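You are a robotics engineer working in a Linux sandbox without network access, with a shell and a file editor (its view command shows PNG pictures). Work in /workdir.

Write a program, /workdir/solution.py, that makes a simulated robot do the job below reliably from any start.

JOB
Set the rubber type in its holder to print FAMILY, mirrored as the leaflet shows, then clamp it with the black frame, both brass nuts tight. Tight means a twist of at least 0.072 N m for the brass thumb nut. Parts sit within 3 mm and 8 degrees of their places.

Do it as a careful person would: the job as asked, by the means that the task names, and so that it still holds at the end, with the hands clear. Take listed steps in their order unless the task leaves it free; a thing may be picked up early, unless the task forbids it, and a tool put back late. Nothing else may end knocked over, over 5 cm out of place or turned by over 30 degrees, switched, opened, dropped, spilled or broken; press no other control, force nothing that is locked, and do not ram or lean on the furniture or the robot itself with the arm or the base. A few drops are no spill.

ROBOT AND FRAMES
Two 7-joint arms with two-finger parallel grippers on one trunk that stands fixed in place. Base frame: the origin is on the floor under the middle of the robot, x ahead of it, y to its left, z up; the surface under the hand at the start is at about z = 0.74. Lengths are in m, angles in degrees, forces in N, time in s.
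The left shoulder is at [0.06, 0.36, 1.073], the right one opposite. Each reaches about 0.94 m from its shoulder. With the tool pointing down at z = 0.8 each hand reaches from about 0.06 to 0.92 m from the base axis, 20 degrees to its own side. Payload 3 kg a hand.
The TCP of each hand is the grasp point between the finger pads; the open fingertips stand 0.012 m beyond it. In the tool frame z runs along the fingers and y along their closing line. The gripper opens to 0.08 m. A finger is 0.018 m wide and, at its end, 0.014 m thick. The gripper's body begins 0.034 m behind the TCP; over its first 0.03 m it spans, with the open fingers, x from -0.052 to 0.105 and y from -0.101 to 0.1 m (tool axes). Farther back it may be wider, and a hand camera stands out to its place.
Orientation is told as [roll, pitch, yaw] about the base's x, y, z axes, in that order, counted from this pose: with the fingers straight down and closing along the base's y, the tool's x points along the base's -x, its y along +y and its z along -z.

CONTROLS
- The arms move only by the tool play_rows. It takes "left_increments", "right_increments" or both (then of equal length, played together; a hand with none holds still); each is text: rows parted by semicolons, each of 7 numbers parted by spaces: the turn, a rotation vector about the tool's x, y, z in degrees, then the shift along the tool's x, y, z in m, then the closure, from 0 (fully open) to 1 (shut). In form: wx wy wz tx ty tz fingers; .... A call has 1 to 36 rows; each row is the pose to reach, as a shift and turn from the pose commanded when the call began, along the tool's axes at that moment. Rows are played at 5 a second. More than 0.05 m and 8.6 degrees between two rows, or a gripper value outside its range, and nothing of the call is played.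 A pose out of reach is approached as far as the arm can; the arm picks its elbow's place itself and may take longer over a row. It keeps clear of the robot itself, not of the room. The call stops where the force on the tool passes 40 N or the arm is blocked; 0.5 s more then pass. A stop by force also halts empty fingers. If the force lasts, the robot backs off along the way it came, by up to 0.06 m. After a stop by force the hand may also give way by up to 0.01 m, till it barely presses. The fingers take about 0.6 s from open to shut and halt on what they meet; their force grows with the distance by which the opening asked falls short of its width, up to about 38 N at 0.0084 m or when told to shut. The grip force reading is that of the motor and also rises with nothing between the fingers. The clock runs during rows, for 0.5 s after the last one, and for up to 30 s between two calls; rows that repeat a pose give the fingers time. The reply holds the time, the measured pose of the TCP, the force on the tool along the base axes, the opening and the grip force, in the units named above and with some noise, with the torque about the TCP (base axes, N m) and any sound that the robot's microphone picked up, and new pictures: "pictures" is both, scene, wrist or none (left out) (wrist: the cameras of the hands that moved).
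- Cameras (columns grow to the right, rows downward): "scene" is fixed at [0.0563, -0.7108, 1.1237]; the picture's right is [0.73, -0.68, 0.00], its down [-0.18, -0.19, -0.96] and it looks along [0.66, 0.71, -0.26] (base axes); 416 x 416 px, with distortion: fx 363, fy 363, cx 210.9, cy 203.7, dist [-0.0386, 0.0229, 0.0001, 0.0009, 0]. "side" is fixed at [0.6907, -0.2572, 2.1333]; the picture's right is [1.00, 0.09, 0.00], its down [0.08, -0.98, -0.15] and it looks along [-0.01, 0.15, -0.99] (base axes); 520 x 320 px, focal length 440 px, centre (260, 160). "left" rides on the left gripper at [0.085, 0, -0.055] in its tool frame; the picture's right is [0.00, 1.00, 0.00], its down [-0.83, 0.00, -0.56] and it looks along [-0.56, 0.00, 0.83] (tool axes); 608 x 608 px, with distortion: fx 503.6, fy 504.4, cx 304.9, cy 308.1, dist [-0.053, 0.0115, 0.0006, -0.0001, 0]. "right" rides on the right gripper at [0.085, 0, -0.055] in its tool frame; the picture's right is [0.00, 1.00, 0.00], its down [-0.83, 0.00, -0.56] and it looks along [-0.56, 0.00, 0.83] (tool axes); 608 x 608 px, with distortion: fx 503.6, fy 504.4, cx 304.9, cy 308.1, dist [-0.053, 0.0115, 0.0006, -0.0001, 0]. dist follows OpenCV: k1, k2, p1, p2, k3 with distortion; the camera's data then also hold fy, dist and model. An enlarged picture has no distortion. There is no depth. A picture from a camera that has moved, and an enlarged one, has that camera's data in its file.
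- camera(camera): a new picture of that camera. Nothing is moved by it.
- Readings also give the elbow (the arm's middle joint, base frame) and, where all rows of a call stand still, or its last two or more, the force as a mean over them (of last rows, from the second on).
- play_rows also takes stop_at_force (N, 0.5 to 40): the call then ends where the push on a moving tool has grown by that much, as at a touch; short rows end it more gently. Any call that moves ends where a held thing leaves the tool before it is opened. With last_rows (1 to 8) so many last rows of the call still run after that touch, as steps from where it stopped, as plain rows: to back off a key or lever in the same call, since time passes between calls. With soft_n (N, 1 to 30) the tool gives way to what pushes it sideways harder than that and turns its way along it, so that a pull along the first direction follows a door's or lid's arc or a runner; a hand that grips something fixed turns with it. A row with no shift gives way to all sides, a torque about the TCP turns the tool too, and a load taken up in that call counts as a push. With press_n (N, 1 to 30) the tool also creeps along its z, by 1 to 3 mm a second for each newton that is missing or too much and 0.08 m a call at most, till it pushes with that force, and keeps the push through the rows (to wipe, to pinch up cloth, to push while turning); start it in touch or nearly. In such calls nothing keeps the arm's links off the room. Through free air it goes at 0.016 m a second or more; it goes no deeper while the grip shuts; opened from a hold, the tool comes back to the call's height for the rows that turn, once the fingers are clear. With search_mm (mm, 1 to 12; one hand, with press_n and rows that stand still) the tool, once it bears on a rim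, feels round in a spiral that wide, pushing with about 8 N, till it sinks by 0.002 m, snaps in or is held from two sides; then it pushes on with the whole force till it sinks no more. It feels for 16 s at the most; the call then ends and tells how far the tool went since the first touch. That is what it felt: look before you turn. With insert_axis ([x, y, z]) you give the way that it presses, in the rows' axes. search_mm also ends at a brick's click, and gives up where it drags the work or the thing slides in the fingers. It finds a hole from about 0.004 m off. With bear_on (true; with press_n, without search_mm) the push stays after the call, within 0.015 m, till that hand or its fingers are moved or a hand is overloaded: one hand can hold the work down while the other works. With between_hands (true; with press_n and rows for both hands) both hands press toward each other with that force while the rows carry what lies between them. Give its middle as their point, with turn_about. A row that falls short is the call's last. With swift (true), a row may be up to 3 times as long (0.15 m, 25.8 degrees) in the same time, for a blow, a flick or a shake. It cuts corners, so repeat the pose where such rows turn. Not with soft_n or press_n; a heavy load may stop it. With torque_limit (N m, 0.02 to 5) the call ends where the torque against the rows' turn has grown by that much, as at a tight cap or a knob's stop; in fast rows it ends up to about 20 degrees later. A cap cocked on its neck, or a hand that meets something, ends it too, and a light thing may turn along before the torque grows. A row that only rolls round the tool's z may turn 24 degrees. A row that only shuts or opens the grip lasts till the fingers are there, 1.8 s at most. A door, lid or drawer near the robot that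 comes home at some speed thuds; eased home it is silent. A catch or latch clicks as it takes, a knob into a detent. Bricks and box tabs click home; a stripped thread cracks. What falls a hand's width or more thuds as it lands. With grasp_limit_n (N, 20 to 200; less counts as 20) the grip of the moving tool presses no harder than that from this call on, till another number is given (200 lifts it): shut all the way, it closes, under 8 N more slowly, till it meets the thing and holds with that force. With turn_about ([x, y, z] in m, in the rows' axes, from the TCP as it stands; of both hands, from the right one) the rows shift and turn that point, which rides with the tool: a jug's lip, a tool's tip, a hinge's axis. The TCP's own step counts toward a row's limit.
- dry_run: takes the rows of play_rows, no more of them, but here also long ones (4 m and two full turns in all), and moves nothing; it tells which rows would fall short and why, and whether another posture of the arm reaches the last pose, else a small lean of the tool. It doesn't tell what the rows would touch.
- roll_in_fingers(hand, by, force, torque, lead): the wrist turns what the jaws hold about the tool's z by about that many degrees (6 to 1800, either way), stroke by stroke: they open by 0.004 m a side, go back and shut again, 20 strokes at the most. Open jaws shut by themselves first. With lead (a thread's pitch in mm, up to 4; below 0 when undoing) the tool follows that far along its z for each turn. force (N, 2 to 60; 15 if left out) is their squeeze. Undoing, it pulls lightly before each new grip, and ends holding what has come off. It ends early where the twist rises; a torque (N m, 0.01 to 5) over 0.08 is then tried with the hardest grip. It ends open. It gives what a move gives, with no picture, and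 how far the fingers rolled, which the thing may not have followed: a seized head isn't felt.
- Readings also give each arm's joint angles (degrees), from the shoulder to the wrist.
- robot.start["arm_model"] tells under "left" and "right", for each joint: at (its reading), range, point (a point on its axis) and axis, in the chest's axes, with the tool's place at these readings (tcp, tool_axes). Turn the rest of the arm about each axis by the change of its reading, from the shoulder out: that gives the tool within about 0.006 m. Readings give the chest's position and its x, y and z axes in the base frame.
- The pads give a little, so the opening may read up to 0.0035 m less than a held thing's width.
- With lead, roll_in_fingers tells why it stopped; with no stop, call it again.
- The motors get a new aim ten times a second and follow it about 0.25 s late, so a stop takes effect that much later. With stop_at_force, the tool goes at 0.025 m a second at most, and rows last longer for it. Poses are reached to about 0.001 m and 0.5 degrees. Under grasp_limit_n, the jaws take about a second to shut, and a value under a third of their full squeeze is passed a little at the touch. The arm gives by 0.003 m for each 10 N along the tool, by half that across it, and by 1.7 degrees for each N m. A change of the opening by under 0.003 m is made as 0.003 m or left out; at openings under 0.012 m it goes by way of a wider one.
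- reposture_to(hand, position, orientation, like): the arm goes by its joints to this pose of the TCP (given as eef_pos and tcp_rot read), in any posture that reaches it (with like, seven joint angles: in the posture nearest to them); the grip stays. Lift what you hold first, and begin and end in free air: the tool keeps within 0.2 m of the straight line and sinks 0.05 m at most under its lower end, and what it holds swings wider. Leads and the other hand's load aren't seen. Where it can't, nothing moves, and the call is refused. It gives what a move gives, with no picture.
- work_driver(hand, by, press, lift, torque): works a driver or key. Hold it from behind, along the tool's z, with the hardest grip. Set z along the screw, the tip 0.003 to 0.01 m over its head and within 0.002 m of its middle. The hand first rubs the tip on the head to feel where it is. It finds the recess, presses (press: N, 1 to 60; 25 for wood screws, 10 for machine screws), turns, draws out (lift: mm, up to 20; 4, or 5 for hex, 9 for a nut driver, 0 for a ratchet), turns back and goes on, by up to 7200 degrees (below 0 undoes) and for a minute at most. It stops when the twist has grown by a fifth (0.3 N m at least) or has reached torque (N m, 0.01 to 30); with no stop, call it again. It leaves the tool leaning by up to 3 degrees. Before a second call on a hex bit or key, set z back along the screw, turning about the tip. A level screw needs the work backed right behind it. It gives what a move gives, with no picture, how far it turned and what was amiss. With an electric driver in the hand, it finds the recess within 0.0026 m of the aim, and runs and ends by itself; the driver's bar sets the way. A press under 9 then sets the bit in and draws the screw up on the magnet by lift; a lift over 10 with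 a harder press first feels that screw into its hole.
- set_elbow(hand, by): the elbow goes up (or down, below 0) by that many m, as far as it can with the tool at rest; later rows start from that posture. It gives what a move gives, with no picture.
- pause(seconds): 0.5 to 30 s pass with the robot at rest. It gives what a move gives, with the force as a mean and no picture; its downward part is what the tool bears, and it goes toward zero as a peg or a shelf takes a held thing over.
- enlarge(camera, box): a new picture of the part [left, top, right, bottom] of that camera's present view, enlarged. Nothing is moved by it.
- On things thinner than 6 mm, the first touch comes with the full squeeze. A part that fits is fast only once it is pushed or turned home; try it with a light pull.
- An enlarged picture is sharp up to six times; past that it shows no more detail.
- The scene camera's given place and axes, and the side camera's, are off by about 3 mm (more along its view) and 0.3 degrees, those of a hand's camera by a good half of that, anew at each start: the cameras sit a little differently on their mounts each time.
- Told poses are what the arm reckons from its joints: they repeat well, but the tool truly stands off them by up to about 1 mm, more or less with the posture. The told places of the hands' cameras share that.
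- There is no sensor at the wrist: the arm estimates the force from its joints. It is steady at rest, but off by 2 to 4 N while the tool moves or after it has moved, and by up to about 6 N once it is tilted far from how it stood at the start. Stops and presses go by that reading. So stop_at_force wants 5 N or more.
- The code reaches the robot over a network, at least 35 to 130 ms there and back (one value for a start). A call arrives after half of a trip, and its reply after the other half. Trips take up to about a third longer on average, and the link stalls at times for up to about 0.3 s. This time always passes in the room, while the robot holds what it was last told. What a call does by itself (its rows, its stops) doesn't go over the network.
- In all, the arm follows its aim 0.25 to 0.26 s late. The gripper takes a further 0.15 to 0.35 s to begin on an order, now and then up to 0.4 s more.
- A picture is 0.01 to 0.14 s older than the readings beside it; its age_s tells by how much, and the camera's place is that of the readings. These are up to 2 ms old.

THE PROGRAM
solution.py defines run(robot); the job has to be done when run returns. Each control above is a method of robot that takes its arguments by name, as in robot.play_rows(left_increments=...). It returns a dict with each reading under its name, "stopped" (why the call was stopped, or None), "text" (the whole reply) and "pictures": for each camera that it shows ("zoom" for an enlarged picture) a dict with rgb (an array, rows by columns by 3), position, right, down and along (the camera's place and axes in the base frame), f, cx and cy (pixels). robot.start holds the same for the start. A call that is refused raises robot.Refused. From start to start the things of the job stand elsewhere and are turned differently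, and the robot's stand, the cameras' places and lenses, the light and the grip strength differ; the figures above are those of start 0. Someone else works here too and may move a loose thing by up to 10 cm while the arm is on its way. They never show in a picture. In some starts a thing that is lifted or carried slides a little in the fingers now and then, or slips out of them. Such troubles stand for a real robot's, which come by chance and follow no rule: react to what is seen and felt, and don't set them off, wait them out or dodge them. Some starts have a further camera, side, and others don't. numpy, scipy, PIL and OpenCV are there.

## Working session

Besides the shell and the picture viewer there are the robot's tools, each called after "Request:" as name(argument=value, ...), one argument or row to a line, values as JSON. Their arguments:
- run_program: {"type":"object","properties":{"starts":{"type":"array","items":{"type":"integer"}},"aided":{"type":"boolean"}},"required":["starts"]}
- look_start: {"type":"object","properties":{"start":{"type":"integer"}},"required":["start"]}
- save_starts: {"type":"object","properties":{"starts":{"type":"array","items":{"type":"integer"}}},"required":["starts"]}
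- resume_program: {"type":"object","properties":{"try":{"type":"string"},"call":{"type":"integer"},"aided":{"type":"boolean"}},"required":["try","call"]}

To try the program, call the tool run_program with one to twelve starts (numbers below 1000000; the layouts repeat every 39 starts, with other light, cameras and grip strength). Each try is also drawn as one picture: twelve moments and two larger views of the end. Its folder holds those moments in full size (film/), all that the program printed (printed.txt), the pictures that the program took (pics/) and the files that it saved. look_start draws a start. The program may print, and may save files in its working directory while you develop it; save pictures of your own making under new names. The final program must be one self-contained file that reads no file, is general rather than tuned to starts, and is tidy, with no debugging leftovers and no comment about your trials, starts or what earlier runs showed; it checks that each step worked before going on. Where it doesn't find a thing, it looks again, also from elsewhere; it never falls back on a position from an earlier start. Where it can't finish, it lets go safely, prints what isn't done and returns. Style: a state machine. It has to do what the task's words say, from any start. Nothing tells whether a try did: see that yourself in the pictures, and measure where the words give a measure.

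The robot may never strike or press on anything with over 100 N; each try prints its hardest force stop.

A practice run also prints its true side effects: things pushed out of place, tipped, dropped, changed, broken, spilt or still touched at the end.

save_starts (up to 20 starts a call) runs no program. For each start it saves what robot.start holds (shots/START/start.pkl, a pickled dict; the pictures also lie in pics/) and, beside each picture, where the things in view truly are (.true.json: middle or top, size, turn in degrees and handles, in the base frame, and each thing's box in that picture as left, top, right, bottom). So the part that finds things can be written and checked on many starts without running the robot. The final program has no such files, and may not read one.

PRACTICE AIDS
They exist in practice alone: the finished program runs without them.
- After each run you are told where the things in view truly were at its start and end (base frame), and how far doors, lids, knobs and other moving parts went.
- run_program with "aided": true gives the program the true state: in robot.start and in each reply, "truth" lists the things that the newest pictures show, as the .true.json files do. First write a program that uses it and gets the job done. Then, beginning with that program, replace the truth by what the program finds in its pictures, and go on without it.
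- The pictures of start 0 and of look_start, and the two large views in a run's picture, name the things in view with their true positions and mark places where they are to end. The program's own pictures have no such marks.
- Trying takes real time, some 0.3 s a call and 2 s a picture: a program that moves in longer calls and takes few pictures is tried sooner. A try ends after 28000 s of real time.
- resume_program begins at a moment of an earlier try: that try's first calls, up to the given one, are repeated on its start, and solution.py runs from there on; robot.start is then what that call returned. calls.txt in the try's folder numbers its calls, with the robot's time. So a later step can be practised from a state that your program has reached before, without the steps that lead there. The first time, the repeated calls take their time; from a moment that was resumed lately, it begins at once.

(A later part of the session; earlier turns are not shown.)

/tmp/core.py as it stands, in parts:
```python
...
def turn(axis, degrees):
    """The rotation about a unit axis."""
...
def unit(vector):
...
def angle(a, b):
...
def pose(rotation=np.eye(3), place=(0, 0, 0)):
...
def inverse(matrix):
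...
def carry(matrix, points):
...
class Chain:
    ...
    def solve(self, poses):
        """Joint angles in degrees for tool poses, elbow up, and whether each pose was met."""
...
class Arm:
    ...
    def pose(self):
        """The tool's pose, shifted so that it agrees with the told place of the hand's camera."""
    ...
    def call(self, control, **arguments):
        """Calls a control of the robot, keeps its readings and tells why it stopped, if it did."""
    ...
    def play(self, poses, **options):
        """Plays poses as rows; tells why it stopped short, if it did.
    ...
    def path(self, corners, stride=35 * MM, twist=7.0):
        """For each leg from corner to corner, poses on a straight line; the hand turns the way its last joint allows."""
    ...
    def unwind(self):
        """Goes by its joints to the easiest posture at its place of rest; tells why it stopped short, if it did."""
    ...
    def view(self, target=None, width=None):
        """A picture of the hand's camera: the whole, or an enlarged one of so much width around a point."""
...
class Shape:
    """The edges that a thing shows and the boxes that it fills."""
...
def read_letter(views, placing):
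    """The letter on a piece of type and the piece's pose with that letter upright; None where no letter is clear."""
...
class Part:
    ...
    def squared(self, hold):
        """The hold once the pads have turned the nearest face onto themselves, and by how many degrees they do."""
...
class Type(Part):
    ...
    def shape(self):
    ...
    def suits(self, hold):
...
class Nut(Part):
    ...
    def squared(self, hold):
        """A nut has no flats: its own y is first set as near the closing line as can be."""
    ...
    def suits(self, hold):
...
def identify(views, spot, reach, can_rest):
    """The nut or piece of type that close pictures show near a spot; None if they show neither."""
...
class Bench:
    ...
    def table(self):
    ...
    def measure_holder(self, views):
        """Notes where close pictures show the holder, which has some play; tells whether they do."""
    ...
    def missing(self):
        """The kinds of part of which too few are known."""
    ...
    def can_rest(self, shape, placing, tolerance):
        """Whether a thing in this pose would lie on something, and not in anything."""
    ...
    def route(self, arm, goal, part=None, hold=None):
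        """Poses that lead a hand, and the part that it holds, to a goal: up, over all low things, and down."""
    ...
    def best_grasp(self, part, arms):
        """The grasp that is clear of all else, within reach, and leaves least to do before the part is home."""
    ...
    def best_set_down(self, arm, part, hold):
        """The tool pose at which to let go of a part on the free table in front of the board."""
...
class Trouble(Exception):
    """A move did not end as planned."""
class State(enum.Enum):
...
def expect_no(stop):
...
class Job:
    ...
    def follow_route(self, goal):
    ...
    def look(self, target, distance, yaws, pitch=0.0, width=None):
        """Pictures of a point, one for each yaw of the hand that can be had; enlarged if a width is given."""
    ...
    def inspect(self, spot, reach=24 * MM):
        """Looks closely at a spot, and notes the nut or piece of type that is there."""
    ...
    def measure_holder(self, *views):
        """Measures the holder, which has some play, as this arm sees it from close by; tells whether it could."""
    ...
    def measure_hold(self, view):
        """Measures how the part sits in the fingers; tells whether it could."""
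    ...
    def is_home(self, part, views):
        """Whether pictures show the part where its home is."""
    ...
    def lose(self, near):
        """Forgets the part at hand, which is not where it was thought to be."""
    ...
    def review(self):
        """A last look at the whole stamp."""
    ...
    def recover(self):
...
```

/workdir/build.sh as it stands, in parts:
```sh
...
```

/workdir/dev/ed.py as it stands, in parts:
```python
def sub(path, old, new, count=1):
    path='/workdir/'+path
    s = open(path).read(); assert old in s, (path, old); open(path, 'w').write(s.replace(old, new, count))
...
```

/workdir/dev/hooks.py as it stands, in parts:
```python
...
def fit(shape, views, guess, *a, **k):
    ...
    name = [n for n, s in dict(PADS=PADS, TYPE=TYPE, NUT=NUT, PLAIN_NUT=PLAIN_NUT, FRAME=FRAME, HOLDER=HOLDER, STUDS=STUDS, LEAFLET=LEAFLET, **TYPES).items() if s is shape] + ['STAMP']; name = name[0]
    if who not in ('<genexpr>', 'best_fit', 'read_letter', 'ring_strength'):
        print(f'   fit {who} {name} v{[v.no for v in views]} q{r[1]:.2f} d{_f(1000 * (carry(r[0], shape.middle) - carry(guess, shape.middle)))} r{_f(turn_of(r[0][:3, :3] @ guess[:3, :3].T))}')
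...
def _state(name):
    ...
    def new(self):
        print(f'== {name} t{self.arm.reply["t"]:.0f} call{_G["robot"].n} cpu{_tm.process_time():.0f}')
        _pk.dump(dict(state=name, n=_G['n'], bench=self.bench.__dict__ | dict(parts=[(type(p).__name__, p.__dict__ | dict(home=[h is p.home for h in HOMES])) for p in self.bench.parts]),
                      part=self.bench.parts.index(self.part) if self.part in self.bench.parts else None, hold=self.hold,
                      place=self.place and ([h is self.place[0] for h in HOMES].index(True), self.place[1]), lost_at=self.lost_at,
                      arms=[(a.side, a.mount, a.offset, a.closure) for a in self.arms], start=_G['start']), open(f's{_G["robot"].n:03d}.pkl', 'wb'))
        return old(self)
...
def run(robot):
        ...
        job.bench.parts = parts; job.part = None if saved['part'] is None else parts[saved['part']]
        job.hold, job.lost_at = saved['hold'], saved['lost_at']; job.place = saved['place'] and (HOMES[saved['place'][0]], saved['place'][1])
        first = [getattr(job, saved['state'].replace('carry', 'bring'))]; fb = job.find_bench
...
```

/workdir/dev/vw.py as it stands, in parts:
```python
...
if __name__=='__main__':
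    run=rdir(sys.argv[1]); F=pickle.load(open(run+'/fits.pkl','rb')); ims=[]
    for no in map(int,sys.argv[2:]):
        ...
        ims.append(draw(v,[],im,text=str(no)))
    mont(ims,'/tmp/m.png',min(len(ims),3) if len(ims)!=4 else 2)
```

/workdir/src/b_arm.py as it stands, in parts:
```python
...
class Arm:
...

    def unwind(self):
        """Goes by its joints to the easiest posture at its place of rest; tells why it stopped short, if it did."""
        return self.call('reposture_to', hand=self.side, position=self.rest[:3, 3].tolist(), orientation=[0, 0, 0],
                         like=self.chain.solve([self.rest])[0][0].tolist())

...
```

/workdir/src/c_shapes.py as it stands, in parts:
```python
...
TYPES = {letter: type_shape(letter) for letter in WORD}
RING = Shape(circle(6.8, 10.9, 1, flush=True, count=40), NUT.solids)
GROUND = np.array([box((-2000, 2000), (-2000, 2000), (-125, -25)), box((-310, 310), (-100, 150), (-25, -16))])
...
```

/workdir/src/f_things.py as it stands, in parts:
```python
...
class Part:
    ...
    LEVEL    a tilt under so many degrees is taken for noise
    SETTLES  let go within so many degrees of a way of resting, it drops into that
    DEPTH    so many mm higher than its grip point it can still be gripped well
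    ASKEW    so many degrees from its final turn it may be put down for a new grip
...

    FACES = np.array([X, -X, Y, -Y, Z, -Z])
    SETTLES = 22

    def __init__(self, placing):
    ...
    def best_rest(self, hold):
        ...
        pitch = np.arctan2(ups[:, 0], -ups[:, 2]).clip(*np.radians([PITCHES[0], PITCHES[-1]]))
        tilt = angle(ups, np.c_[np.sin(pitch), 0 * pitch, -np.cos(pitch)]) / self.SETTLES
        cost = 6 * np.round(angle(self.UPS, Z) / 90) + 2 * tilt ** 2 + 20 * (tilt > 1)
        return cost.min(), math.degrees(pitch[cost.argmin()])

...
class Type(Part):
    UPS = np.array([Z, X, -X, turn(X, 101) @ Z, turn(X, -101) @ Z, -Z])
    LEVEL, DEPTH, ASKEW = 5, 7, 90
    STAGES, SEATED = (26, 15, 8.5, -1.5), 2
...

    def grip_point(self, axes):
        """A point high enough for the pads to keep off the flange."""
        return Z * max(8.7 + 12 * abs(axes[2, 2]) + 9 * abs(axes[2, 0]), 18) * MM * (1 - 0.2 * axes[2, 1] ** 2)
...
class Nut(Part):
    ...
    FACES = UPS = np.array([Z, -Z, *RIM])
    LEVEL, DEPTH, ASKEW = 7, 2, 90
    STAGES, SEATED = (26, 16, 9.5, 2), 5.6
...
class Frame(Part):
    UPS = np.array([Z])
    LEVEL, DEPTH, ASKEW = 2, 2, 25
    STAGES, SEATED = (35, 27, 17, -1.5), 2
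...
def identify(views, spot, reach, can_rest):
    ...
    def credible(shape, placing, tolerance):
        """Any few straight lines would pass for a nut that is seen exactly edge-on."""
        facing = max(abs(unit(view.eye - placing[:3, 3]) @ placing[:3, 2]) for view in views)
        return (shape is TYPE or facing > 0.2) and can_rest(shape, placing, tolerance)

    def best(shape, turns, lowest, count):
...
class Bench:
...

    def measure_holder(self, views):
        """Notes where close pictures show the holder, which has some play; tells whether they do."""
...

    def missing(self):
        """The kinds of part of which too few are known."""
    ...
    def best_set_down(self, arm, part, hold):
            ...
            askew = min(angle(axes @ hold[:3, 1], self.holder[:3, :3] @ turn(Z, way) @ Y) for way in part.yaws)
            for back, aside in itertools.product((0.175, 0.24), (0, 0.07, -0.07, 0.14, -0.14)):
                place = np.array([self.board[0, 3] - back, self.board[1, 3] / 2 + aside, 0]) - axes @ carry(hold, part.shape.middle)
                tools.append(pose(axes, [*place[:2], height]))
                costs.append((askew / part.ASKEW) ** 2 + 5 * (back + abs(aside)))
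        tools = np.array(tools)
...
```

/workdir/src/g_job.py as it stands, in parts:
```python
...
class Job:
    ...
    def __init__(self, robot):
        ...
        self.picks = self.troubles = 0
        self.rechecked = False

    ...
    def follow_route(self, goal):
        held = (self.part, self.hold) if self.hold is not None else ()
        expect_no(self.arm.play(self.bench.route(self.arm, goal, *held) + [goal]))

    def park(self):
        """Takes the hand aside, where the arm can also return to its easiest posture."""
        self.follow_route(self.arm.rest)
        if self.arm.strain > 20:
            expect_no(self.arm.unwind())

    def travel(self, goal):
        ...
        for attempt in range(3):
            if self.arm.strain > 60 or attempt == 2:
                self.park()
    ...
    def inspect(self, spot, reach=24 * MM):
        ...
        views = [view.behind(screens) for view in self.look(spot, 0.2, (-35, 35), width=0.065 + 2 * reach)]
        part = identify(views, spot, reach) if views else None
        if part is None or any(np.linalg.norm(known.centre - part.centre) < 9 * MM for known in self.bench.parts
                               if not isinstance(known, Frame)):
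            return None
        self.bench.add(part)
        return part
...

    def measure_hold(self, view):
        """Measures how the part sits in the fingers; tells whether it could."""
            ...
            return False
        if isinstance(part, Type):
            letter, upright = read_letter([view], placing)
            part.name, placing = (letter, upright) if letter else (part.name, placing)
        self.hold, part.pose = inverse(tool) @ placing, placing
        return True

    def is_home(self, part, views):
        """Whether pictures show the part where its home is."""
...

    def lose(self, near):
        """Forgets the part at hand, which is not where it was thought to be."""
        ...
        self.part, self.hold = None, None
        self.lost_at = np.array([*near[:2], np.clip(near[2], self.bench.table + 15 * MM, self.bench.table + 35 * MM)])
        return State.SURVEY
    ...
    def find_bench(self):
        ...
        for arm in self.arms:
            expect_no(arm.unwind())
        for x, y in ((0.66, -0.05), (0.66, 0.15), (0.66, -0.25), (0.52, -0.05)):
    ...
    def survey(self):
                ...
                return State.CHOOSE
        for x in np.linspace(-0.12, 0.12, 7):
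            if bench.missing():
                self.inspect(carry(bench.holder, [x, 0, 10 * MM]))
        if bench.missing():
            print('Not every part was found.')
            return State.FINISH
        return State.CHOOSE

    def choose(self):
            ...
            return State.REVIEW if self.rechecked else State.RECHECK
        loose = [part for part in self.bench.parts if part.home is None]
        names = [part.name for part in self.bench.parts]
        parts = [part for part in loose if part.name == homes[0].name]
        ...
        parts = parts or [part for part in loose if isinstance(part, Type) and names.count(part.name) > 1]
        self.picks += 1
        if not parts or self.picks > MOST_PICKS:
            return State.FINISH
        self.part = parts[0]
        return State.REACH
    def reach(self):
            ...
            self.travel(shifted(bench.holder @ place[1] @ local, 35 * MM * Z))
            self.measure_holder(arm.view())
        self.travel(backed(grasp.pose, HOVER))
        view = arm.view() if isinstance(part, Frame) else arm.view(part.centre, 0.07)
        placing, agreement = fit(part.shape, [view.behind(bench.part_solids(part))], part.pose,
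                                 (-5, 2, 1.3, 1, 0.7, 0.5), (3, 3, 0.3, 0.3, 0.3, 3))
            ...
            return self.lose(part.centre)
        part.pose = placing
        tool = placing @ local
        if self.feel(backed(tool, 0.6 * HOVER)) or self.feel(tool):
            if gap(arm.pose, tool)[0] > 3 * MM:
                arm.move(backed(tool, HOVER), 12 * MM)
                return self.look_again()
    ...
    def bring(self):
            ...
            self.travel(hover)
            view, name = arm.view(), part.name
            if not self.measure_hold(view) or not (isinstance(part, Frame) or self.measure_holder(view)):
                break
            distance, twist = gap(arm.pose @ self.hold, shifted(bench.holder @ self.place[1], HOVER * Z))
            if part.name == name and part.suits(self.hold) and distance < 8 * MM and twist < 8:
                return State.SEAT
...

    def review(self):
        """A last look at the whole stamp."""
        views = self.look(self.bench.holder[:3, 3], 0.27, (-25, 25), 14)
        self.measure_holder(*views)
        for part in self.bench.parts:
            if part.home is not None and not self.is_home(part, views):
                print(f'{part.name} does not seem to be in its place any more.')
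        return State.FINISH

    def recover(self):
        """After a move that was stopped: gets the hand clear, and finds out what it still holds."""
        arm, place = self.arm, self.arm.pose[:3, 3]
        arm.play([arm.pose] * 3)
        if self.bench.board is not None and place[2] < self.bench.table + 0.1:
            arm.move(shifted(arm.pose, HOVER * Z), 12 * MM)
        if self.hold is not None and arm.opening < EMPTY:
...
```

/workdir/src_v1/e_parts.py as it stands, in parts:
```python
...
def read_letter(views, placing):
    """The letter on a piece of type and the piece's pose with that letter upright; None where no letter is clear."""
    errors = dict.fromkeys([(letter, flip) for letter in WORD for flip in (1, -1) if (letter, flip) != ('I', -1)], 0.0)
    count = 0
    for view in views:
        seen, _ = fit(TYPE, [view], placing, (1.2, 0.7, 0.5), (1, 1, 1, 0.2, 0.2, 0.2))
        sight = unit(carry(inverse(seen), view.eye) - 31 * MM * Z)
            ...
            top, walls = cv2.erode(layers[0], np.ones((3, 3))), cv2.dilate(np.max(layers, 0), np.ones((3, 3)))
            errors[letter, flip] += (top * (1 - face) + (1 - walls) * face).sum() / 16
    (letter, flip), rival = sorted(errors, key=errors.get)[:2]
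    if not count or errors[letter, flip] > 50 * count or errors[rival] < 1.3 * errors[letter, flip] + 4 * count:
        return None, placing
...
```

```bash
cd /workdir/dev; cat > e1.py <<'EOF'
from ed import *
sub(f, '''        """Any few straight lines would pass for a nut that is seen exactly edge-on."""
        facing = max(abs(unit(view.eye - placing[:3, 3]) @ placing[:3, 2]) for view in views)
        return (shape is TYPE or facing > 0.2) and can_rest(shape, placing, tolerance)
''', '''        """A few straight lines would pass for a nut that leans so that every picture has it edge-on."""
        facing = max(abs(unit(view.eye - placing[:3, 3]) @ placing[:3, 2]) for view in views)
        edge_on = shape is PLAIN_NUT and facing < 0.3 and abs(placing[2, 2]) > 0.2
        return not edge_on and can_rest(shape, placing, tolerance)
''')
sub(f, "    SETTLES  let go within so many degrees of a way of resting, it drops into that\n", "    SETTLES  let go within so many degrees of upright, it drops onto its foot\n")
sub(f, "    FACES = np.array([X, -X, Y, -Y, Z, -Z])\n    SETTLES = 22\n", "    FACES = np.array([X, -X, Y, -Y, Z, -Z])\n")
sub(f, "np.c_[np.sin(pitch), 0 * pitch, -np.cos(pitch)]) / self.SETTLES\n", "np.c_[np.sin(pitch), 0 * pitch, -np.cos(pitch)])\n        tilt /= np.where(self.UPS[:, 2] == 1, self.SETTLES, 22)\n")
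sub(f, "LEVEL, DEPTH, ASKEW = 5, 7, 90", "LEVEL, SETTLES, DEPTH, ASKEW = 5, 33, 7, 90")
sub(f, "LEVEL, DEPTH, ASKEW = 7, 2, 90", "LEVEL, SETTLES, DEPTH, ASKEW = 7, 40, 2, 90")
sub(f, "LEVEL, DEPTH, ASKEW = 2, 2, 25", "LEVEL, SETTLES, DEPTH, ASKEW = 2, 22, 2, 25")
sub(f, "costs.append((askew / part.ASKEW) ** 2 + 5 * (back + abs(aside)))", """distance, twist = gap(arm.pose, tools[-1])
                costs.append((askew / part.ASKEW) ** 2 + 10 * back + 5 * abs(aside) + 2 * distance + twist / 250)""")
# is_home moves to the bench
s=open('/workdir/'+g).read()
i=s.index('    def is_home('); j=s.index('    def lose(')
home=s[i:j]; s=s[:i]+'''    def seems_home(self, part, views):
        """Whether the part is in its home, by these pictures or else by closer ones from two sides."""
        if self.bench.is_home(part, views):
            return True
        views = self.look(part.centre, 0.24 + part.shape.radius, (-35, 35))
        return self.bench.measure_holder(views) and self.bench.is_home(part, views)

'''+s[j:]
i=s.index('    def measure_holder('); j=s.index('    def measure_hold(')
s=s[:i]+s[j:]
open('/workdir/'+g,'w').write(s)
sub(f, '    def missing(self):', home.replace('self.bench.','self.')+'    def missing(self):')
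sub(g, "self.measure_holder(arm.view())", "bench.measure_holder([arm.view()])")
sub(g, "self.measure_holder(view)):", "bench.measure_holder([view])):")
sub(g, '''        self.measure_holder(view)
        if not self.is_home(part, [view]):''', '''        bench.measure_holder([view])
        if not self.seems_home(part, [view]):''')
s=open('/workdir/'+g).read()
i=s.index('    def review('); j=s.index('    def recover(')
s=s[:i]+'''    def review(self):
        """Looks the whole stamp over: before it is clamped, when a fault can still be put right, and at the end."""
        bench = self.bench
        views = self.look(bench.holder[:3, 3], 0.27, (-25, 25), 14)
        bench.measure_holder(views)
        faults = [part for part in bench.parts if part.home is not None and not self.seems_home(part, views)]
        for self.part in faults:
            print(f'{self.part.name} is no longer in its place.')
            self.lose(self.part.centre)
        if self.rechecked:
            return State.FINISH
        self.reviewed = True
        return State.SURVEY if faults else State.CHOOSE

'''+s[j:]
open('/workdir/'+g,'w').write(s)
sub(g, "self.rechecked = False", "self.reviewed = self.rechecked = False")
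sub(g, '''        loose = [part for part in self.bench.parts if part.home is None]
''', '''        if homes[0].name == 'frame' and not self.reviewed:
            return State.REVIEW
        loose = [part for part in self.bench.parts if part.home is None]
''')
sub(g, '''        self.picks += 1
        if not parts or self.picks > MOST_PICKS:
            return State.FINISH
''', '''        self.picks += 1 if parts else MOST_PICKS // 2
        if self.picks > MOST_PICKS:
            return State.FINISH
        if not parts:
            return State.SURVEY
''')
sub(g, '''        for x in np.linspace(-0.12, 0.12, 7):
            if bench.missing():
                self.inspect(carry(bench.holder, [x, 0, 10 * MM]))
        if bench.missing():
            print('Not every part was found.')
            return State.FINISH
        return State.CHOOSE
''', '''        for z, x in itertools.product((14 * MM, 36 * MM), np.linspace(-0.11, 0.11, 6)):
            if {Type, Nut} & set(bench.missing()):
                self.inspect(carry(bench.holder, [x, 0, z]))
        if bench.missing():
            print('Not every part was found.')
        return State.CHOOSE
''')
sub(g, "self.bench.table + 35 * MM", "self.bench.table + 40 * MM")
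sub(g, '''        part = identify(views, spot, reach) if views else None
        if part is None or any(np.linalg.norm(known.centre - part.centre) < 9 * MM for known in self.bench.parts
                               if not isinstance(known, Frame)):
            return None
''', '''        part = identify(views, spot, reach, self.bench.can_rest) if views else None
        if type(part) not in self.bench.missing():
            return None
''')
sub(g, '''        expect_no(self.arm.play(self.bench.route(self.arm, goal, *held) + [goal]))
''', '''        expect_no(self.arm.play(self.bench.route(self.arm, goal, *held) + [goal]))
        if held and self.arm.opening < EMPTY:
            raise Trouble('the fingers are empty')
''')
sub(g, '''        """Takes the hand aside, where the arm can also return to its easiest posture."""
        self.follow_route(self.arm.rest)
        if self.arm.strain > 20:
            expect_no(self.arm.unwind())
''', '''        """Takes the hand aside, where the arm can return to its easiest posture; a part is kept over the table."""
        rest = self.arm.rest if self.hold is None else pose(DOWN, self.bench.board[:3, 3] + [-0.18, 0, 0.13])
        self.follow_route(rest)
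        if self.arm.strain > 20:
            expect_no(self.arm.unwind(rest))
''')
sub(g, "if self.arm.strain > 60 or attempt == 2:", "if attempt == 2 or (self.hold is None and self.arm.strain > 60):")
sub(g, "expect_no(arm.unwind())", "expect_no(arm.unwind(arm.rest))")
sub(b, '''    def unwind(self):
        """Goes by its joints to the easiest posture at its place of rest; tells why it stopped short, if it did."""
        return self.call('reposture_to', hand=self.side, position=self.rest[:3, 3].tolist(), orientation=[0, 0, 0],
                         like=self.chain.solve([self.rest])[0][0].tolist())''', '''    def unwind(self, rest):
        """Goes by its joints to the easiest posture at an upright pose; tells why it stopped short, if it did."""
        return self.call('reposture_to', hand=self.side, position=rest[:3, 3].tolist(), orientation=[0, 0, 0],
                         like=self.chain.solve([rest])[0][0].tolist())''')
sub(h, "arms=[(a.side,", "flags=(self.reviewed, self.rechecked), arms=[(a.side,")
sub(h, "        job.hold, job.lost_at =", "        job.reviewed, job.rechecked = saved.get('flags', (False, False))\n        job.hold, job.lost_at =")
EOF
python e1.py; cd ..; ./build.sh dev; cat > /tmp/t.py <<'EOF'
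import sys; sys.path.insert(0,'/workdir/dev')
from st import *
import re
np.set_printoptions(suppress=True,precision=4)
def tp(T):
    R = T[:3, :3]; y = R[:, 1]; yaw = math.degrees(math.atan2(-y[0], y[1])); roll = math.degrees(math.asin(y[2]))
    M = (turn(Z, yaw) @ turn(X, roll)).T @ R @ DOWN
    return f'{T[:3, 3]} y{yaw:.0f} p{math.degrees(math.atan2(M[0, 2], M[0, 0])):.0f} r{roll:.0f}'
for a in ('22:58','22:43','22:60','22:44','22:77'):
    L=open(rdir(a)+'/log.txt').read(); k=0
    for m in re.finditer(r'== reach t\d+ call(\d+).*\n  grasp (.*?) -> (.*)',L):
        if ' c0.' in m[3] or m[3]=='None' or 'frame' in m[2]: continue
        k+=1
        if k>5: break
        S,B,arms=state(a,int(m[1])); p=B.parts[S['part']]; g=B.best_grasp(p,arms)
        hold=p.squared(inverse(g.pose)@p.pose)[0]; g.arm.reply=dict(g.arm.reply); g.arm.reply[g.arm.side+'_opening']=0.022; t=B.best_set_down(g.arm,p,hold)
        print(a,m[2],'|',g.arm.side[0],round(g.cost,1),tp(g.pose),'->',tp(t),'tilt',round(angle((t@hold)[:3,2],Z)))
EOF
python /tmp/t.py
```

```text
1761 solution.py
22:58 None [0.6355,0.3773,0.7509] tilt90 yaw92 | l 6.6 [0.6389 0.383  0.7569] y-121 p-27 r0 -> [0.4914 0.0112 0.7661] y-75 p46 r0 tilt 17
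22:58 I [0.8451,-0.1943,0.7555] tilt0 yaw25 | r 7.8 [ 0.8451 -0.1943  0.7635] y-155 p46 r0 -> [0.4904 0.0148 0.7635] y75 p46 r0 tilt 0
22:58 None [0.5017,-0.06,0.7547] tilt101 yaw169 | l 7.3 [ 0.5027 -0.0551  0.7568] y-101 p-27 r0 -> [0.4259 0.0148 0.7666] y-0 p46 r0 tilt 28
22:58 None [0.4906,0.0154,0.7547] tilt101 yaw90 | r 7.8 [0.4957 0.0154 0.7608] y180 p-27 r0 -> [0.4297 0.0148 0.7678] y-0 p46 r0 tilt 28
22:58 None [0.4917,0.0152,0.7547] tilt101 yaw-90 | r 7.7 [0.4844 0.0153 0.7563] y180 p46 r0 -> [0.4903 0.0154 0.7686] y105 p-27 r0 tilt 28
22:43 None [0.7627,0.2184,0.7547] tilt101 yaw-179 | l 7.3 [0.7626 0.2234 0.7567] y-89 p-27 r0 -> [ 0.3758 -0.0599  0.7666] y-0 p46 r0 tilt 28
22:43 None [0.8004,-0.3369,0.7509] tilt90 yaw-32 | r 23.1 [ 0.8027 -0.3383  0.7559] y-0 p-18 r0 -> [ 0.4404 -0.1276  0.7559] y90 p-18 r0 tilt 90
22:43 None [0.4385,-0.0616,0.7547] tilt101 yaw88 | r 7.8 [ 0.4435 -0.0618  0.7607] y178 p-27 r0 -> [ 0.3784 -0.0569  0.7677] y45 p46 r0 tilt 28
22:43 None [0.4402,-0.1303,0.7509] tilt90 yaw45 | l 11.2 [ 0.4401 -0.1314  0.7539] y-2 p0 r0 -> [0.4404 0.0101 0.7539] y-0 p-0 r0 tilt 90
22:43 None [0.4007,-0.1154,0.7509] tilt90 yaw13 | l 6.9 [ 0.4052 -0.1122  0.7559] y-144 p-18 r0 -> [ 0.4404 -0.062   0.7658] y-90 p46 r0 tilt 26
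22:60 None [0.7175,0.2354,0.7648] tilt0 yaw4 | l 5.3 [0.7175 0.2354 0.77  ] y4 p0 r0 -> [ 0.5407 -0.0103  0.761 ] y-75 p0 r0 tilt 0
22:60 nut [0.8726,0.1374,0.7494] tilt32 yaw11 | l 17.0 [0.8711 0.1397 0.7629] y-31 p-18 r-9 -> [ 0.5363 -0.0091  0.7619] y-15 p-27 r0 tilt 19
22:60 nut [0.5436,-0.0093,0.7512] tilt90 yaw-165 | l 6.0 [ 0.5415 -0.0064  0.7583] y-54 p-27 r0 -> [ 0.5357 -0.0132  0.7561] y-150 p46 r0 tilt 17
22:60 nut [0.5409,-0.0099,0.7512] tilt90 yaw-91 | r 6.0 [ 0.5384 -0.0098  0.7588] y-1 p-18 r0 -> [ 0.5357 -0.0074  0.7561] y150 p46 r0 tilt 26
22:44 None [0.6388,-0.3057,0.7517] tilt90 yaw13 | r 12.0 [ 0.6422 -0.3094  0.7577] y110 p-27 r0 -> [0.4915 0.01   0.765 ] y-75 p46 r0 tilt 17
22:44 nut [0.8399,0.0267,0.7462] tilt0 yaw-106 | l 8.1 [0.8376 0.0276 0.7568] y-20 p-18 r0 -> [0.4879 0.0142 0.7568] y-0 p-18 r0 tilt 0
22:44 nut [0.7396,0.0482,0.7552] tilt180 yaw-14 | l 16.9 [0.742  0.051  0.7663] y-130 p-27 r0 -> [0.4929 0.0235 0.7595] y75 p46 r0 tilt 107
22:44 nut [0.4878,0.0133,0.7517] tilt90 yaw-73 | r 6.0 [0.49   0.0144 0.7593] y-154 p-18 r0 -> [0.4854 0.0171 0.7566] y150 p46 r0 tilt 26
22:44 nut [0.6648,-0.085,0.7796] tilt0 yaw30 | r 7.5 [ 0.6648 -0.085   0.7876] y90 p0 r0 -> [0.4904 0.0142 0.7542] y-0 p-0 r0 tilt 0
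22:77 nut [0.8267,0.148,0.751] tilt90 yaw-125 | l 11.3 [0.8255 0.148  0.7589] y-0 p-9 r0 -> [ 0.4874 -0.0354  0.7589] y-0 p-9 r0 tilt 90
22:77 nut [0.4894,-0.0338,0.751] tilt90 yaw2 | r 6.0 [ 0.4895 -0.0374  0.7582] y91 p-27 r0 -> [ 0.4837 -0.0325  0.7559] y150 p46 r0 tilt 17
22:77 nut [0.5159,-0.1496,0.7456] tilt180 yaw9 | r 16.6 [ 0.5166 -0.1532  0.7567] y100 p-27 r0 -> [ 0.4911 -0.0447  0.7589] y-75 p46 r0 tilt 107
```

```bash
cd /workdir; grep -B3 "add None \[0.7175" runs/022_start60/log.txt; sed -n '/grasp None \[0.7175/,/grasp M/p' runs/022_start60/log.txt | cut -c1-140; grep -h "add None" runs/02[0-2]*/{log,printed}.txt 2>/dev/null | grep -E "tilt[0-4]?[0-9] "; grep -B12 "add None \[0.7175" runs/022_start60/log.txt | grep -o "v\[[0-9, ]*\]" | tail -1
```

```text
   best identify v[18, 19] q0.58 at [0.7102,0.2293,0.7588]
   best identify v[18, 19] q0.88 at [0.7174,0.2353,0.7633]
   fit identify TYPE v[18, 19] q0.88 d[0.1,0.1,-0.2] r[-0.4,0.1,-0.3]
  add None [0.7175,0.2354,0.7648] tilt0 yaw4
  grasp None [0.7175,0.2354,0.7648] tilt0 yaw4 -> left c5.3 [0.7175,0.2354,0.77] y4 p0 r0 w36
   fit reach TYPE v[34] q0.91 d[-1.6,-0.2,-0.2] r[0.,0.1,0.2]
   feel False err[-0.1,0.,0.1] rot[-0.11,0.01,0.05] F[0.3, -0.2, 0.6]
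   feel False err[-0.1,-0.1,-0.2] rot[-0.11,0.01,0.05] F[-0.2, -0.2, 1.1]
== lift t212 call97 cpu50
== bring t215 call99 cpu50
== set_down t215 call99 cpu50
  setdown [0.5407,-0.0101,0.7608] y-90 p0 r0 tilt 0
   posture left [0.5402,-0.0097,0.8055] y-90 p-0 r-0 [12.,37.,25.,113.,-25.,36.,-36.] ik [37.,33.,1.,114.,0.,33.,-52.] elbow [0.2952, 0.272,
   fit measure_hold TYPE v[35] q0.73 d[0.1,0.,0.5] r[-1.8,0.,-0.4]
   best measure_hold v[35] q0.78 at [0.5403,-0.0087,0.802]
  hold True None [0.9,-0.2,19.1] up [0.047,-0.019,-0.999] open 0.0241
  setdown [0.5405,-0.0112,0.7597] y-90 p3 r0 tilt 1
   feel False err[-0.1,0.6,-0.2] rot[-0.1,-0.2,-0.11] F[0.7, 1.1, 1.0]
   feel False err[-0.2,-0.1,1.2] rot[-0.1,-0.1,-0.1] F[0.8, 1.2, 3.7]
   best identify v[36, 37] q0.68 at [0.5463,-0.0122,0.7553]
   best identify v[36, 37] q0.94 at [0.5401,-0.0116,0.7544]
   fit identify M v[36, 37] q0.92 d[0.,0.,0.2] r[0.1,0.5,0.1]
  add M [0.5401,-0.0116,0.7558] tilt0 yaw90
== choose t233 call109 cpu55
== reach t233 call109 cpu55
  grasp M [0.5401,-0.0116,0.7558] tilt0 yaw90 -> left c0.1 [0.5401,-0.0116,0.7626] y-90 p12 r0 w36
  add None [0.774,-0.3941,0.7602] tilt17 yaw34
  add None [0.6358,-0.0051,0.7564] tilt46 yaw180
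  add None [0.6428,0.0011,0.7456] tilt34 yaw174
  add None [0.7175,0.2354,0.7648] tilt0 yaw4
  add None [0.7406,-0.1412,0.7474] tilt29 yaw7
v[18, 19]
```

```bash
cd /workdir/dev; cat > /tmp/t.py <<'EOF'
import sys; sys.path.insert(0,'/workdir/dev')
from st import *
import re
L=open(rdir('22:39')+'/log.txt').read(); k=L.index('add None [0.774'); n39=int(re.findall(r'v\[(\d+),',L[:k])[-1])
ims=[]
for a,no in (('22:60',18),('22:60',34),('22:60',35),('22:39',n39)):
    v=view(rdir(a),no); ims+= [img(v), cv2.cvtColor((v.red*255).astype(np.uint8),cv2.COLOR_GRAY2BGR)]
mont([cv2.resize(i,(380,380)) for i in ims],'/tmp/m.png',4)
EOF
python /tmp/t.py
```

```text
(no output)
```

View /tmp/m.png

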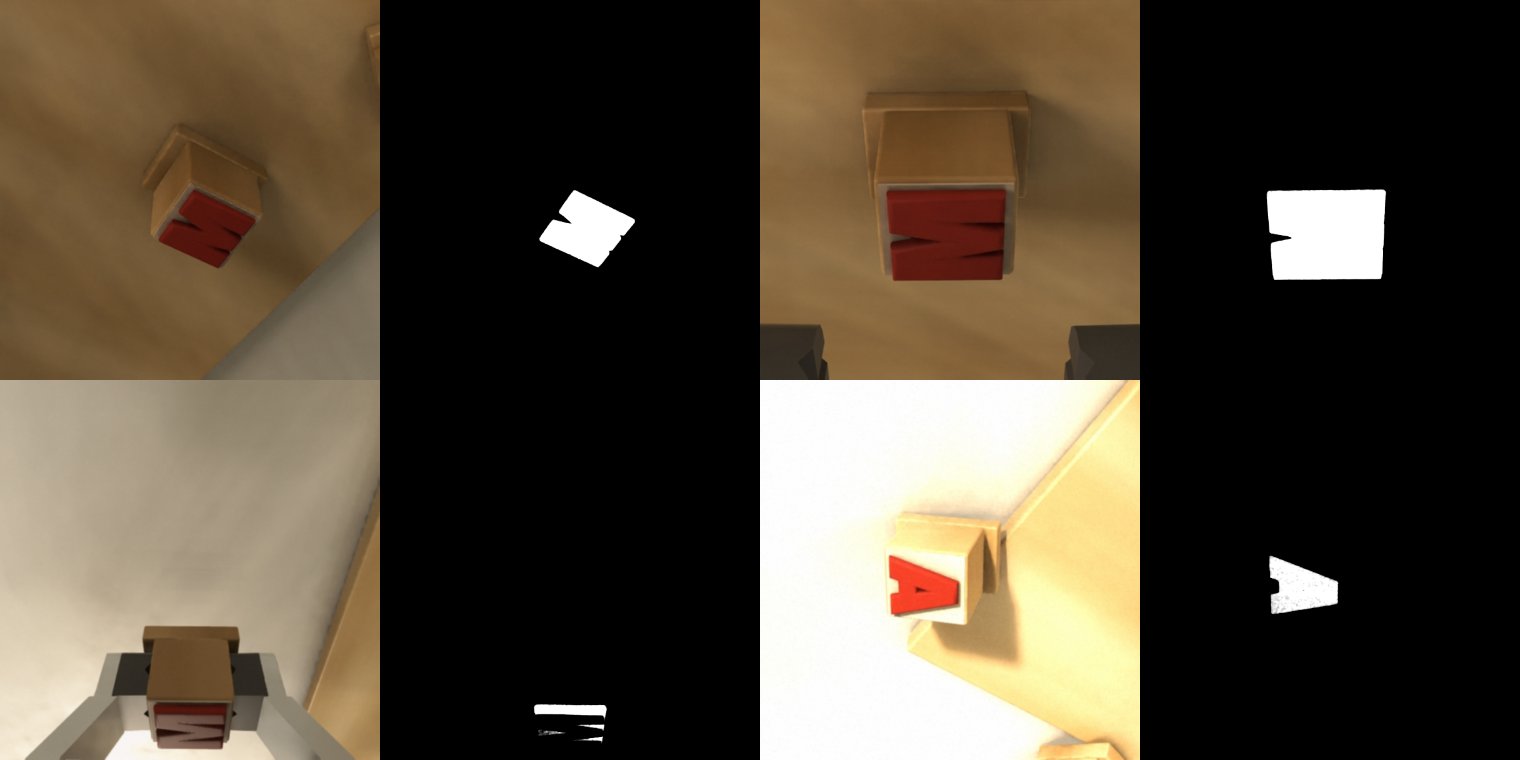

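```bash
cd /workdir/dev; cat > rl.py <<'EOF'
from st import *
import re,os,inspect
src=inspect.getsource(core.read_letter).replace("    (letter, flip), rival","    global ERR; ERR=(dict(errors),count)\n    (letter, flip), rival")
exec(src,core.__dict__)
LS={l:Shape(rim(LETTERS[l],31,1,fillet=0.3,crease=1,pitch=1.2),TYPE.solids) for l in WORD}
def edge_score(V,P,l,flip):
    P=P if flip>0 else P@HALF_TURN
    return np.mean([fit(LS[l],[v],P,(0.8,0.5,0.4),(0.5,0.5,0.5,0.2,0.2,0.2))[1] for v in V])
for a in sys.argv[1:]:
    run=rdir(a); F=pickle.load(open(run+'/fits.pkl','rb'))
    for f in F:
        if f['who']=='identify' and (f['name']=='TYPE' or f['name'] in WORD) and f['pose'][2,2]>0.8 and f['q']>0.75:
            V=[view(run,k) for k in f['views']]; r=core.read_letter(V,f['pose']); E,c=core.ERR
            o=sorted(E,key=E.get)[:3]
            if r[0] is None or E[o[1]]<2.2*E[o[0]]+4*c: print(a,f['views'],r[0],c,[(k[0],k[1],round(E[k]),round(edge_score(V,f['pose'],*k),2)) for k in o])
EOF
python rl.py 22:39 22:43 22:44 22:58 22:60 22:77 21:1 20:3 20:22 20:25
```

```text
22:39 [16, 17] A 2 [('A', 1, 42, np.float64(0.82)), ('Y', -1, 63, np.float64(0.47)), ('F', -1, 129, np.float64(0.46))]
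22:58 [20, 21] A 2 [('A', 1, 25, np.float64(0.96)), ('Y', -1, 55, np.float64(0.59)), ('F', -1, 144, np.float64(0.45))]
22:60 [18, 19] None 2 [('M', -1, 75, np.float64(0.79)), ('M', 1, 101, np.float64(0.56)), ('A', 1, 255, np.float64(0.5))]
22:77 [160, 161] None 0 [('F', 1, 0, np.float64(0.33)), ('F', -1, 0, np.float64(0.39)), ('A', 1, 0, np.float64(0.34))]
21:1 [12, 13] M 2 [('M', 1, 63, np.float64(0.71)), ('M', -1, 96, np.float64(0.57)), ('A', -1, 274, np.float64(0.56))]
```

```bash
cd /workdir/dev; cat > e1.py <<'EOF'
from ed import *
sub(c, "RING = Shape(", "GLYPHS = {letter: Shape(rim(LETTERS[letter], 31, 1, fillet=0.3, crease=1, pitch=1.2), TYPE.solids) for letter in WORD}\nRING = Shape(")
sub(e, '''    """The letter on a piece of type and the piece's pose with that letter upright; None where no letter is clear."""
''', '''    """The letter on a piece of type and the piece's pose with that letter upright; None where no letter is clear.

    Each letter, either way up, is marked down for the red that it does not explain and for the edges that it lacks.
    """
''')
sub(e, '''            errors[letter, flip] += (top * (1 - face) + (1 - walls) * face).sum() / 16
''', '''            _, agreement = fit(GLYPHS[letter], [view], seen if flip > 0 else seen @ HALF_TURN, (0.8, 0.5, 0.4),
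                               (0.5, 0.5, 0.5, 0.2, 0.2, 0.2))
            errors[letter, flip] += (top * (1 - face) + (1 - walls) * face).sum() / 16 + 80 * (1 - agreement)
''')
sub(e, "errors[letter, flip] > 50 * count or errors[rival] < 1.3 * errors[letter, flip] + 4 * count", "errors[letter, flip] > 80 * count or errors[rival] < errors[letter, flip] + 15 * count")
EOF
python e1.py; cat > rl.py <<'EOF'
from st import *
import re,os,inspect
src=inspect.getsource(core.read_letter).replace("    (letter, flip), rival","    global ERR; ERR=(dict(errors),count)\n    (letter, flip), rival")
exec(src,core.__dict__)
R=[]
for a in sys.argv[1:]:
    run=rdir(a); F=pickle.load(open(run+'/fits.pkl','rb'))
    for f in F:
        if f['who'] in('identify','measure_hold','reach') and (f['name']=='TYPE' or f['name'] in list(WORD)) and f['q']>0.7:
            V=[view(run,k) for k in f['views']]; r=core.read_letter(V,f['pose']); E,c=core.ERR
            if not c: R.append((f['who'],None)); continue
            o=sorted(E,key=E.get)[:3]; m=(E[o[1]]-E[o[0]])/c; R.append((f['who'],m))
            if m<25 or E[o[0]]/c>65 or (f['name']!='TYPE' and o[0]!=(f['name'],1)): print(a,f['who'],f['name'],f['views'],r[0],c,[(k[0],k[1],round(E[k]/c)) for k in o])
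for w in ('identify','measure_hold','reach'): m=[x for k,x in R if k==w]; print(w,len(m),'unseen',m.count(None),np.percentile([x for x in m if x is not None],[0,10,50]).round())
EOF
python rl.py 22:39 22:43 22:44 22:58 22:60 22:77 21:1 20:3 20:22 20:25
```

```text
22:39 measure_hold F [29] None 1 [('F', 1, 121), ('A', -1, 171), ('Y', 1, 174)]
22:39 measure_hold TYPE [32] A 1 [('A', 1, 38), ('Y', -1, 58), ('F', -1, 102)]
22:39 measure_hold M [44] None 1 [('M', 1, 88), ('M', -1, 134), ('A', -1, 163)]
22:39 measure_hold Y [57] Y 1 [('Y', 1, 27), ('A', -1, 47), ('F', 1, 73)]
22:43 measure_hold F [29] None 1 [('Y', 1, 113), ('I', 1, 119), ('L', -1, 122)]
22:43 measure_hold A [32] None 1 [('A', 1, 64), ('Y', -1, 77), ('M', -1, 112)]
22:43 measure_hold M [56] None 1 [('L', -1, 133), ('F', -1, 166), ('A', -1, 176)]
22:44 measure_hold F [29] None 1 [('I', 1, 153), ('Y', 1, 170), ('L', -1, 178)]
22:44 measure_hold A [36] A 1 [('A', 1, 70), ('M', -1, 99), ('Y', -1, 104)]
22:44 measure_hold M [39] None 1 [('M', 1, 55), ('M', -1, 65), ('A', -1, 161)]
22:44 measure_hold Y [48] Y 1 [('Y', 1, 53), ('A', -1, 72), ('F', 1, 95)]
22:58 measure_hold F [34] None 1 [('I', 1, 150), ('L', -1, 172), ('Y', 1, 172)]
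22:58 measure_hold A [37] None 1 [('L', -1, 145), ('F', -1, 166), ('I', 1, 166)]
22:58 measure_hold M [44] None 1 [('L', -1, 179), ('I', 1, 212), ('F', -1, 217)]
22:60 measure_hold F [29] None 1 [('I', 1, 147), ('Y', 1, 160), ('L', -1, 164)]
22:60 measure_hold TYPE [35] None 1 [('L', -1, 190), ('I', 1, 204), ('F', -1, 221)]
22:60 measure_hold M [39] M 1 [('M', 1, 13), ('M', -1, 38), ('A', -1, 133)]
22:60 measure_hold L [45] None 1 [('I', 1, 139), ('Y', -1, 157), ('L', 1, 165)]
22:60 measure_hold Y [48] None 1 [('Y', 1, 40), ('A', -1, 52), ('F', 1, 70)]
22:77 measure_hold A [32] A 1 [('A', 1, 18), ('Y', -1, 37), ('F', -1, 74)]
22:77 measure_hold M [35] M 1 [('M', 1, 16), ('M', -1, 33), ('F', -1, 107)]
22:77 measure_hold Y [44] Y 1 [('Y', 1, 41), ('A', -1, 63), ('F', 1, 81)]
21:1 measure_hold A [32] None 1 [('L', -1, 122), ('Y', -1, 135), ('A', 1, 138)]
21:1 measure_hold M [35] None 1 [('M', 1, 56), ('M', -1, 62), ('A', -1, 156)]
21:1 identify Y [68, 69] Y 1 [('Y', 1, 19), ('A', -1, 42), ('L', -1, 76)]
21:1 measure_hold Y [75] None 1 [('L', -1, 156), ('Y', 1, 184), ('I', 1, 188)]
20:3 measure_hold F [29] None 1 [('I', 1, 132), ('L', -1, 149), ('Y', 1, 153)]
20:3 measure_hold A [32] None 1 [('L', -1, 116), ('Y', -1, 142), ('A', 1, 144)]
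20:3 measure_hold M [48] None 1 [('L', -1, 174), ('F', -1, 211), ('I', 1, 213)]
20:3 measure_hold I [55] None 1 [('L', 1, 142), ('I', 1, 148), ('F', -1, 160)]
20:3 measure_hold I [60] None 1 [('L', 1, 97), ('I', 1, 101), ('F', 1, 142)]
20:3 measure_hold L [63] None 1 [('I', 1, 146), ('Y', -1, 170), ('L', 1, 181)]
20:3 measure_hold Y [66] Y 1 [('Y', 1, 30), ('A', -1, 47), ('F', 1, 78)]
20:22 measure_hold F [29] None 1 [('I', 1, 152), ('L', -1, 171), ('Y', 1, 173)]
20:22 measure_hold A [32] None 1 [('A', 1, 37), ('Y', -1, 48), ('L', 1, 99)]
20:22 measure_hold M [35] None 1 [('L', -1, 196), ('I', 1, 208), ('Y', 1, 226)]
20:22 measure_hold L [41] None 1 [('I', 1, 127), ('Y', -1, 163), ('L', 1, 168)]
20:25 measure_hold F [38] None 1 [('F', 1, 99), ('Y', 1, 107), ('I', 1, 123)]
20:25 measure_hold A [41] A 1 [('A', 1, 24), ('Y', -1, 44), ('L', 1, 97)]
20:25 measure_hold M [44] None 1 [('M', 1, 98), ('M', -1, 120), ('A', -1, 130)]
20:25 measure_hold M [45] None 1 [('M', 1, 106), ('M', -1, 134), ('A', -1, 150)]
20:25 measure_hold L [60] None 1 [('I', 1, 149), ('L', 1, 150), ('Y', -1, 168)]
20:25 measure_hold Y [63] Y 1 [('Y', 1, 29), ('A', -1, 46), ('F', 1, 79)]
identify 114 unseen 44 [22. 41. 59.]
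measure_hold 88 unseen 16 [ 1. 11. 28.]
reach 91 unseen 17 [29. 39. 71.]
```

```bash
cd /workdir/dev; cat > e1.py <<'EOF'
from ed import *
sub(g, '''        if isinstance(part, Type):
            letter, upright = read_letter([view], placing)
            part.name, placing = (letter, upright) if letter else (part.name, placing)
''', '')
sub(g, '''        part.pose = placing
        tool = placing @ local
''', '''        part.pose = placing
        if isinstance(part, Type) and part.read_anew(view):
            return State.CHOOSE
        tool = placing @ local
''')
sub(f, '''    def grip_point(self, axes):
        """A point high enough''', '''    def read_anew(self, view):
        """Reads the letter in a further picture; tells whether that changed what is known of it."""
        letter, upright = read_letter([view], self.pose)
        if letter is None or (letter == self.name and gap(upright, self.pose)[1] < 90):
            return False
        self.name, self.pose, self.failed_grasps = letter, upright, []
        return True

    def grip_point(self, axes):
        """A point high enough''')
sub(g, "            view, name = arm.view(), part.name\n", "            view = arm.view()\n")
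sub(g, "if part.name == name and part.suits(self.hold)", "if part.suits(self.hold)")
sub(f, "itertools.product((0.175, 0.24), (0, 0.07", "itertools.product((0.17, 0.22), (0, 0.07")
sub(f, "10 * back + 5", "25 * back + 5")
sub(h, "'best_fit', 'read_letter'", "'best_fit', '<listcomp>', 'best', 'read_letter'")
EOF
python e1.py; cd ..; ./build.sh dev; python -m pyflakes solution.py 2>/dev/null | head
```

```text
1774 solution.py
```

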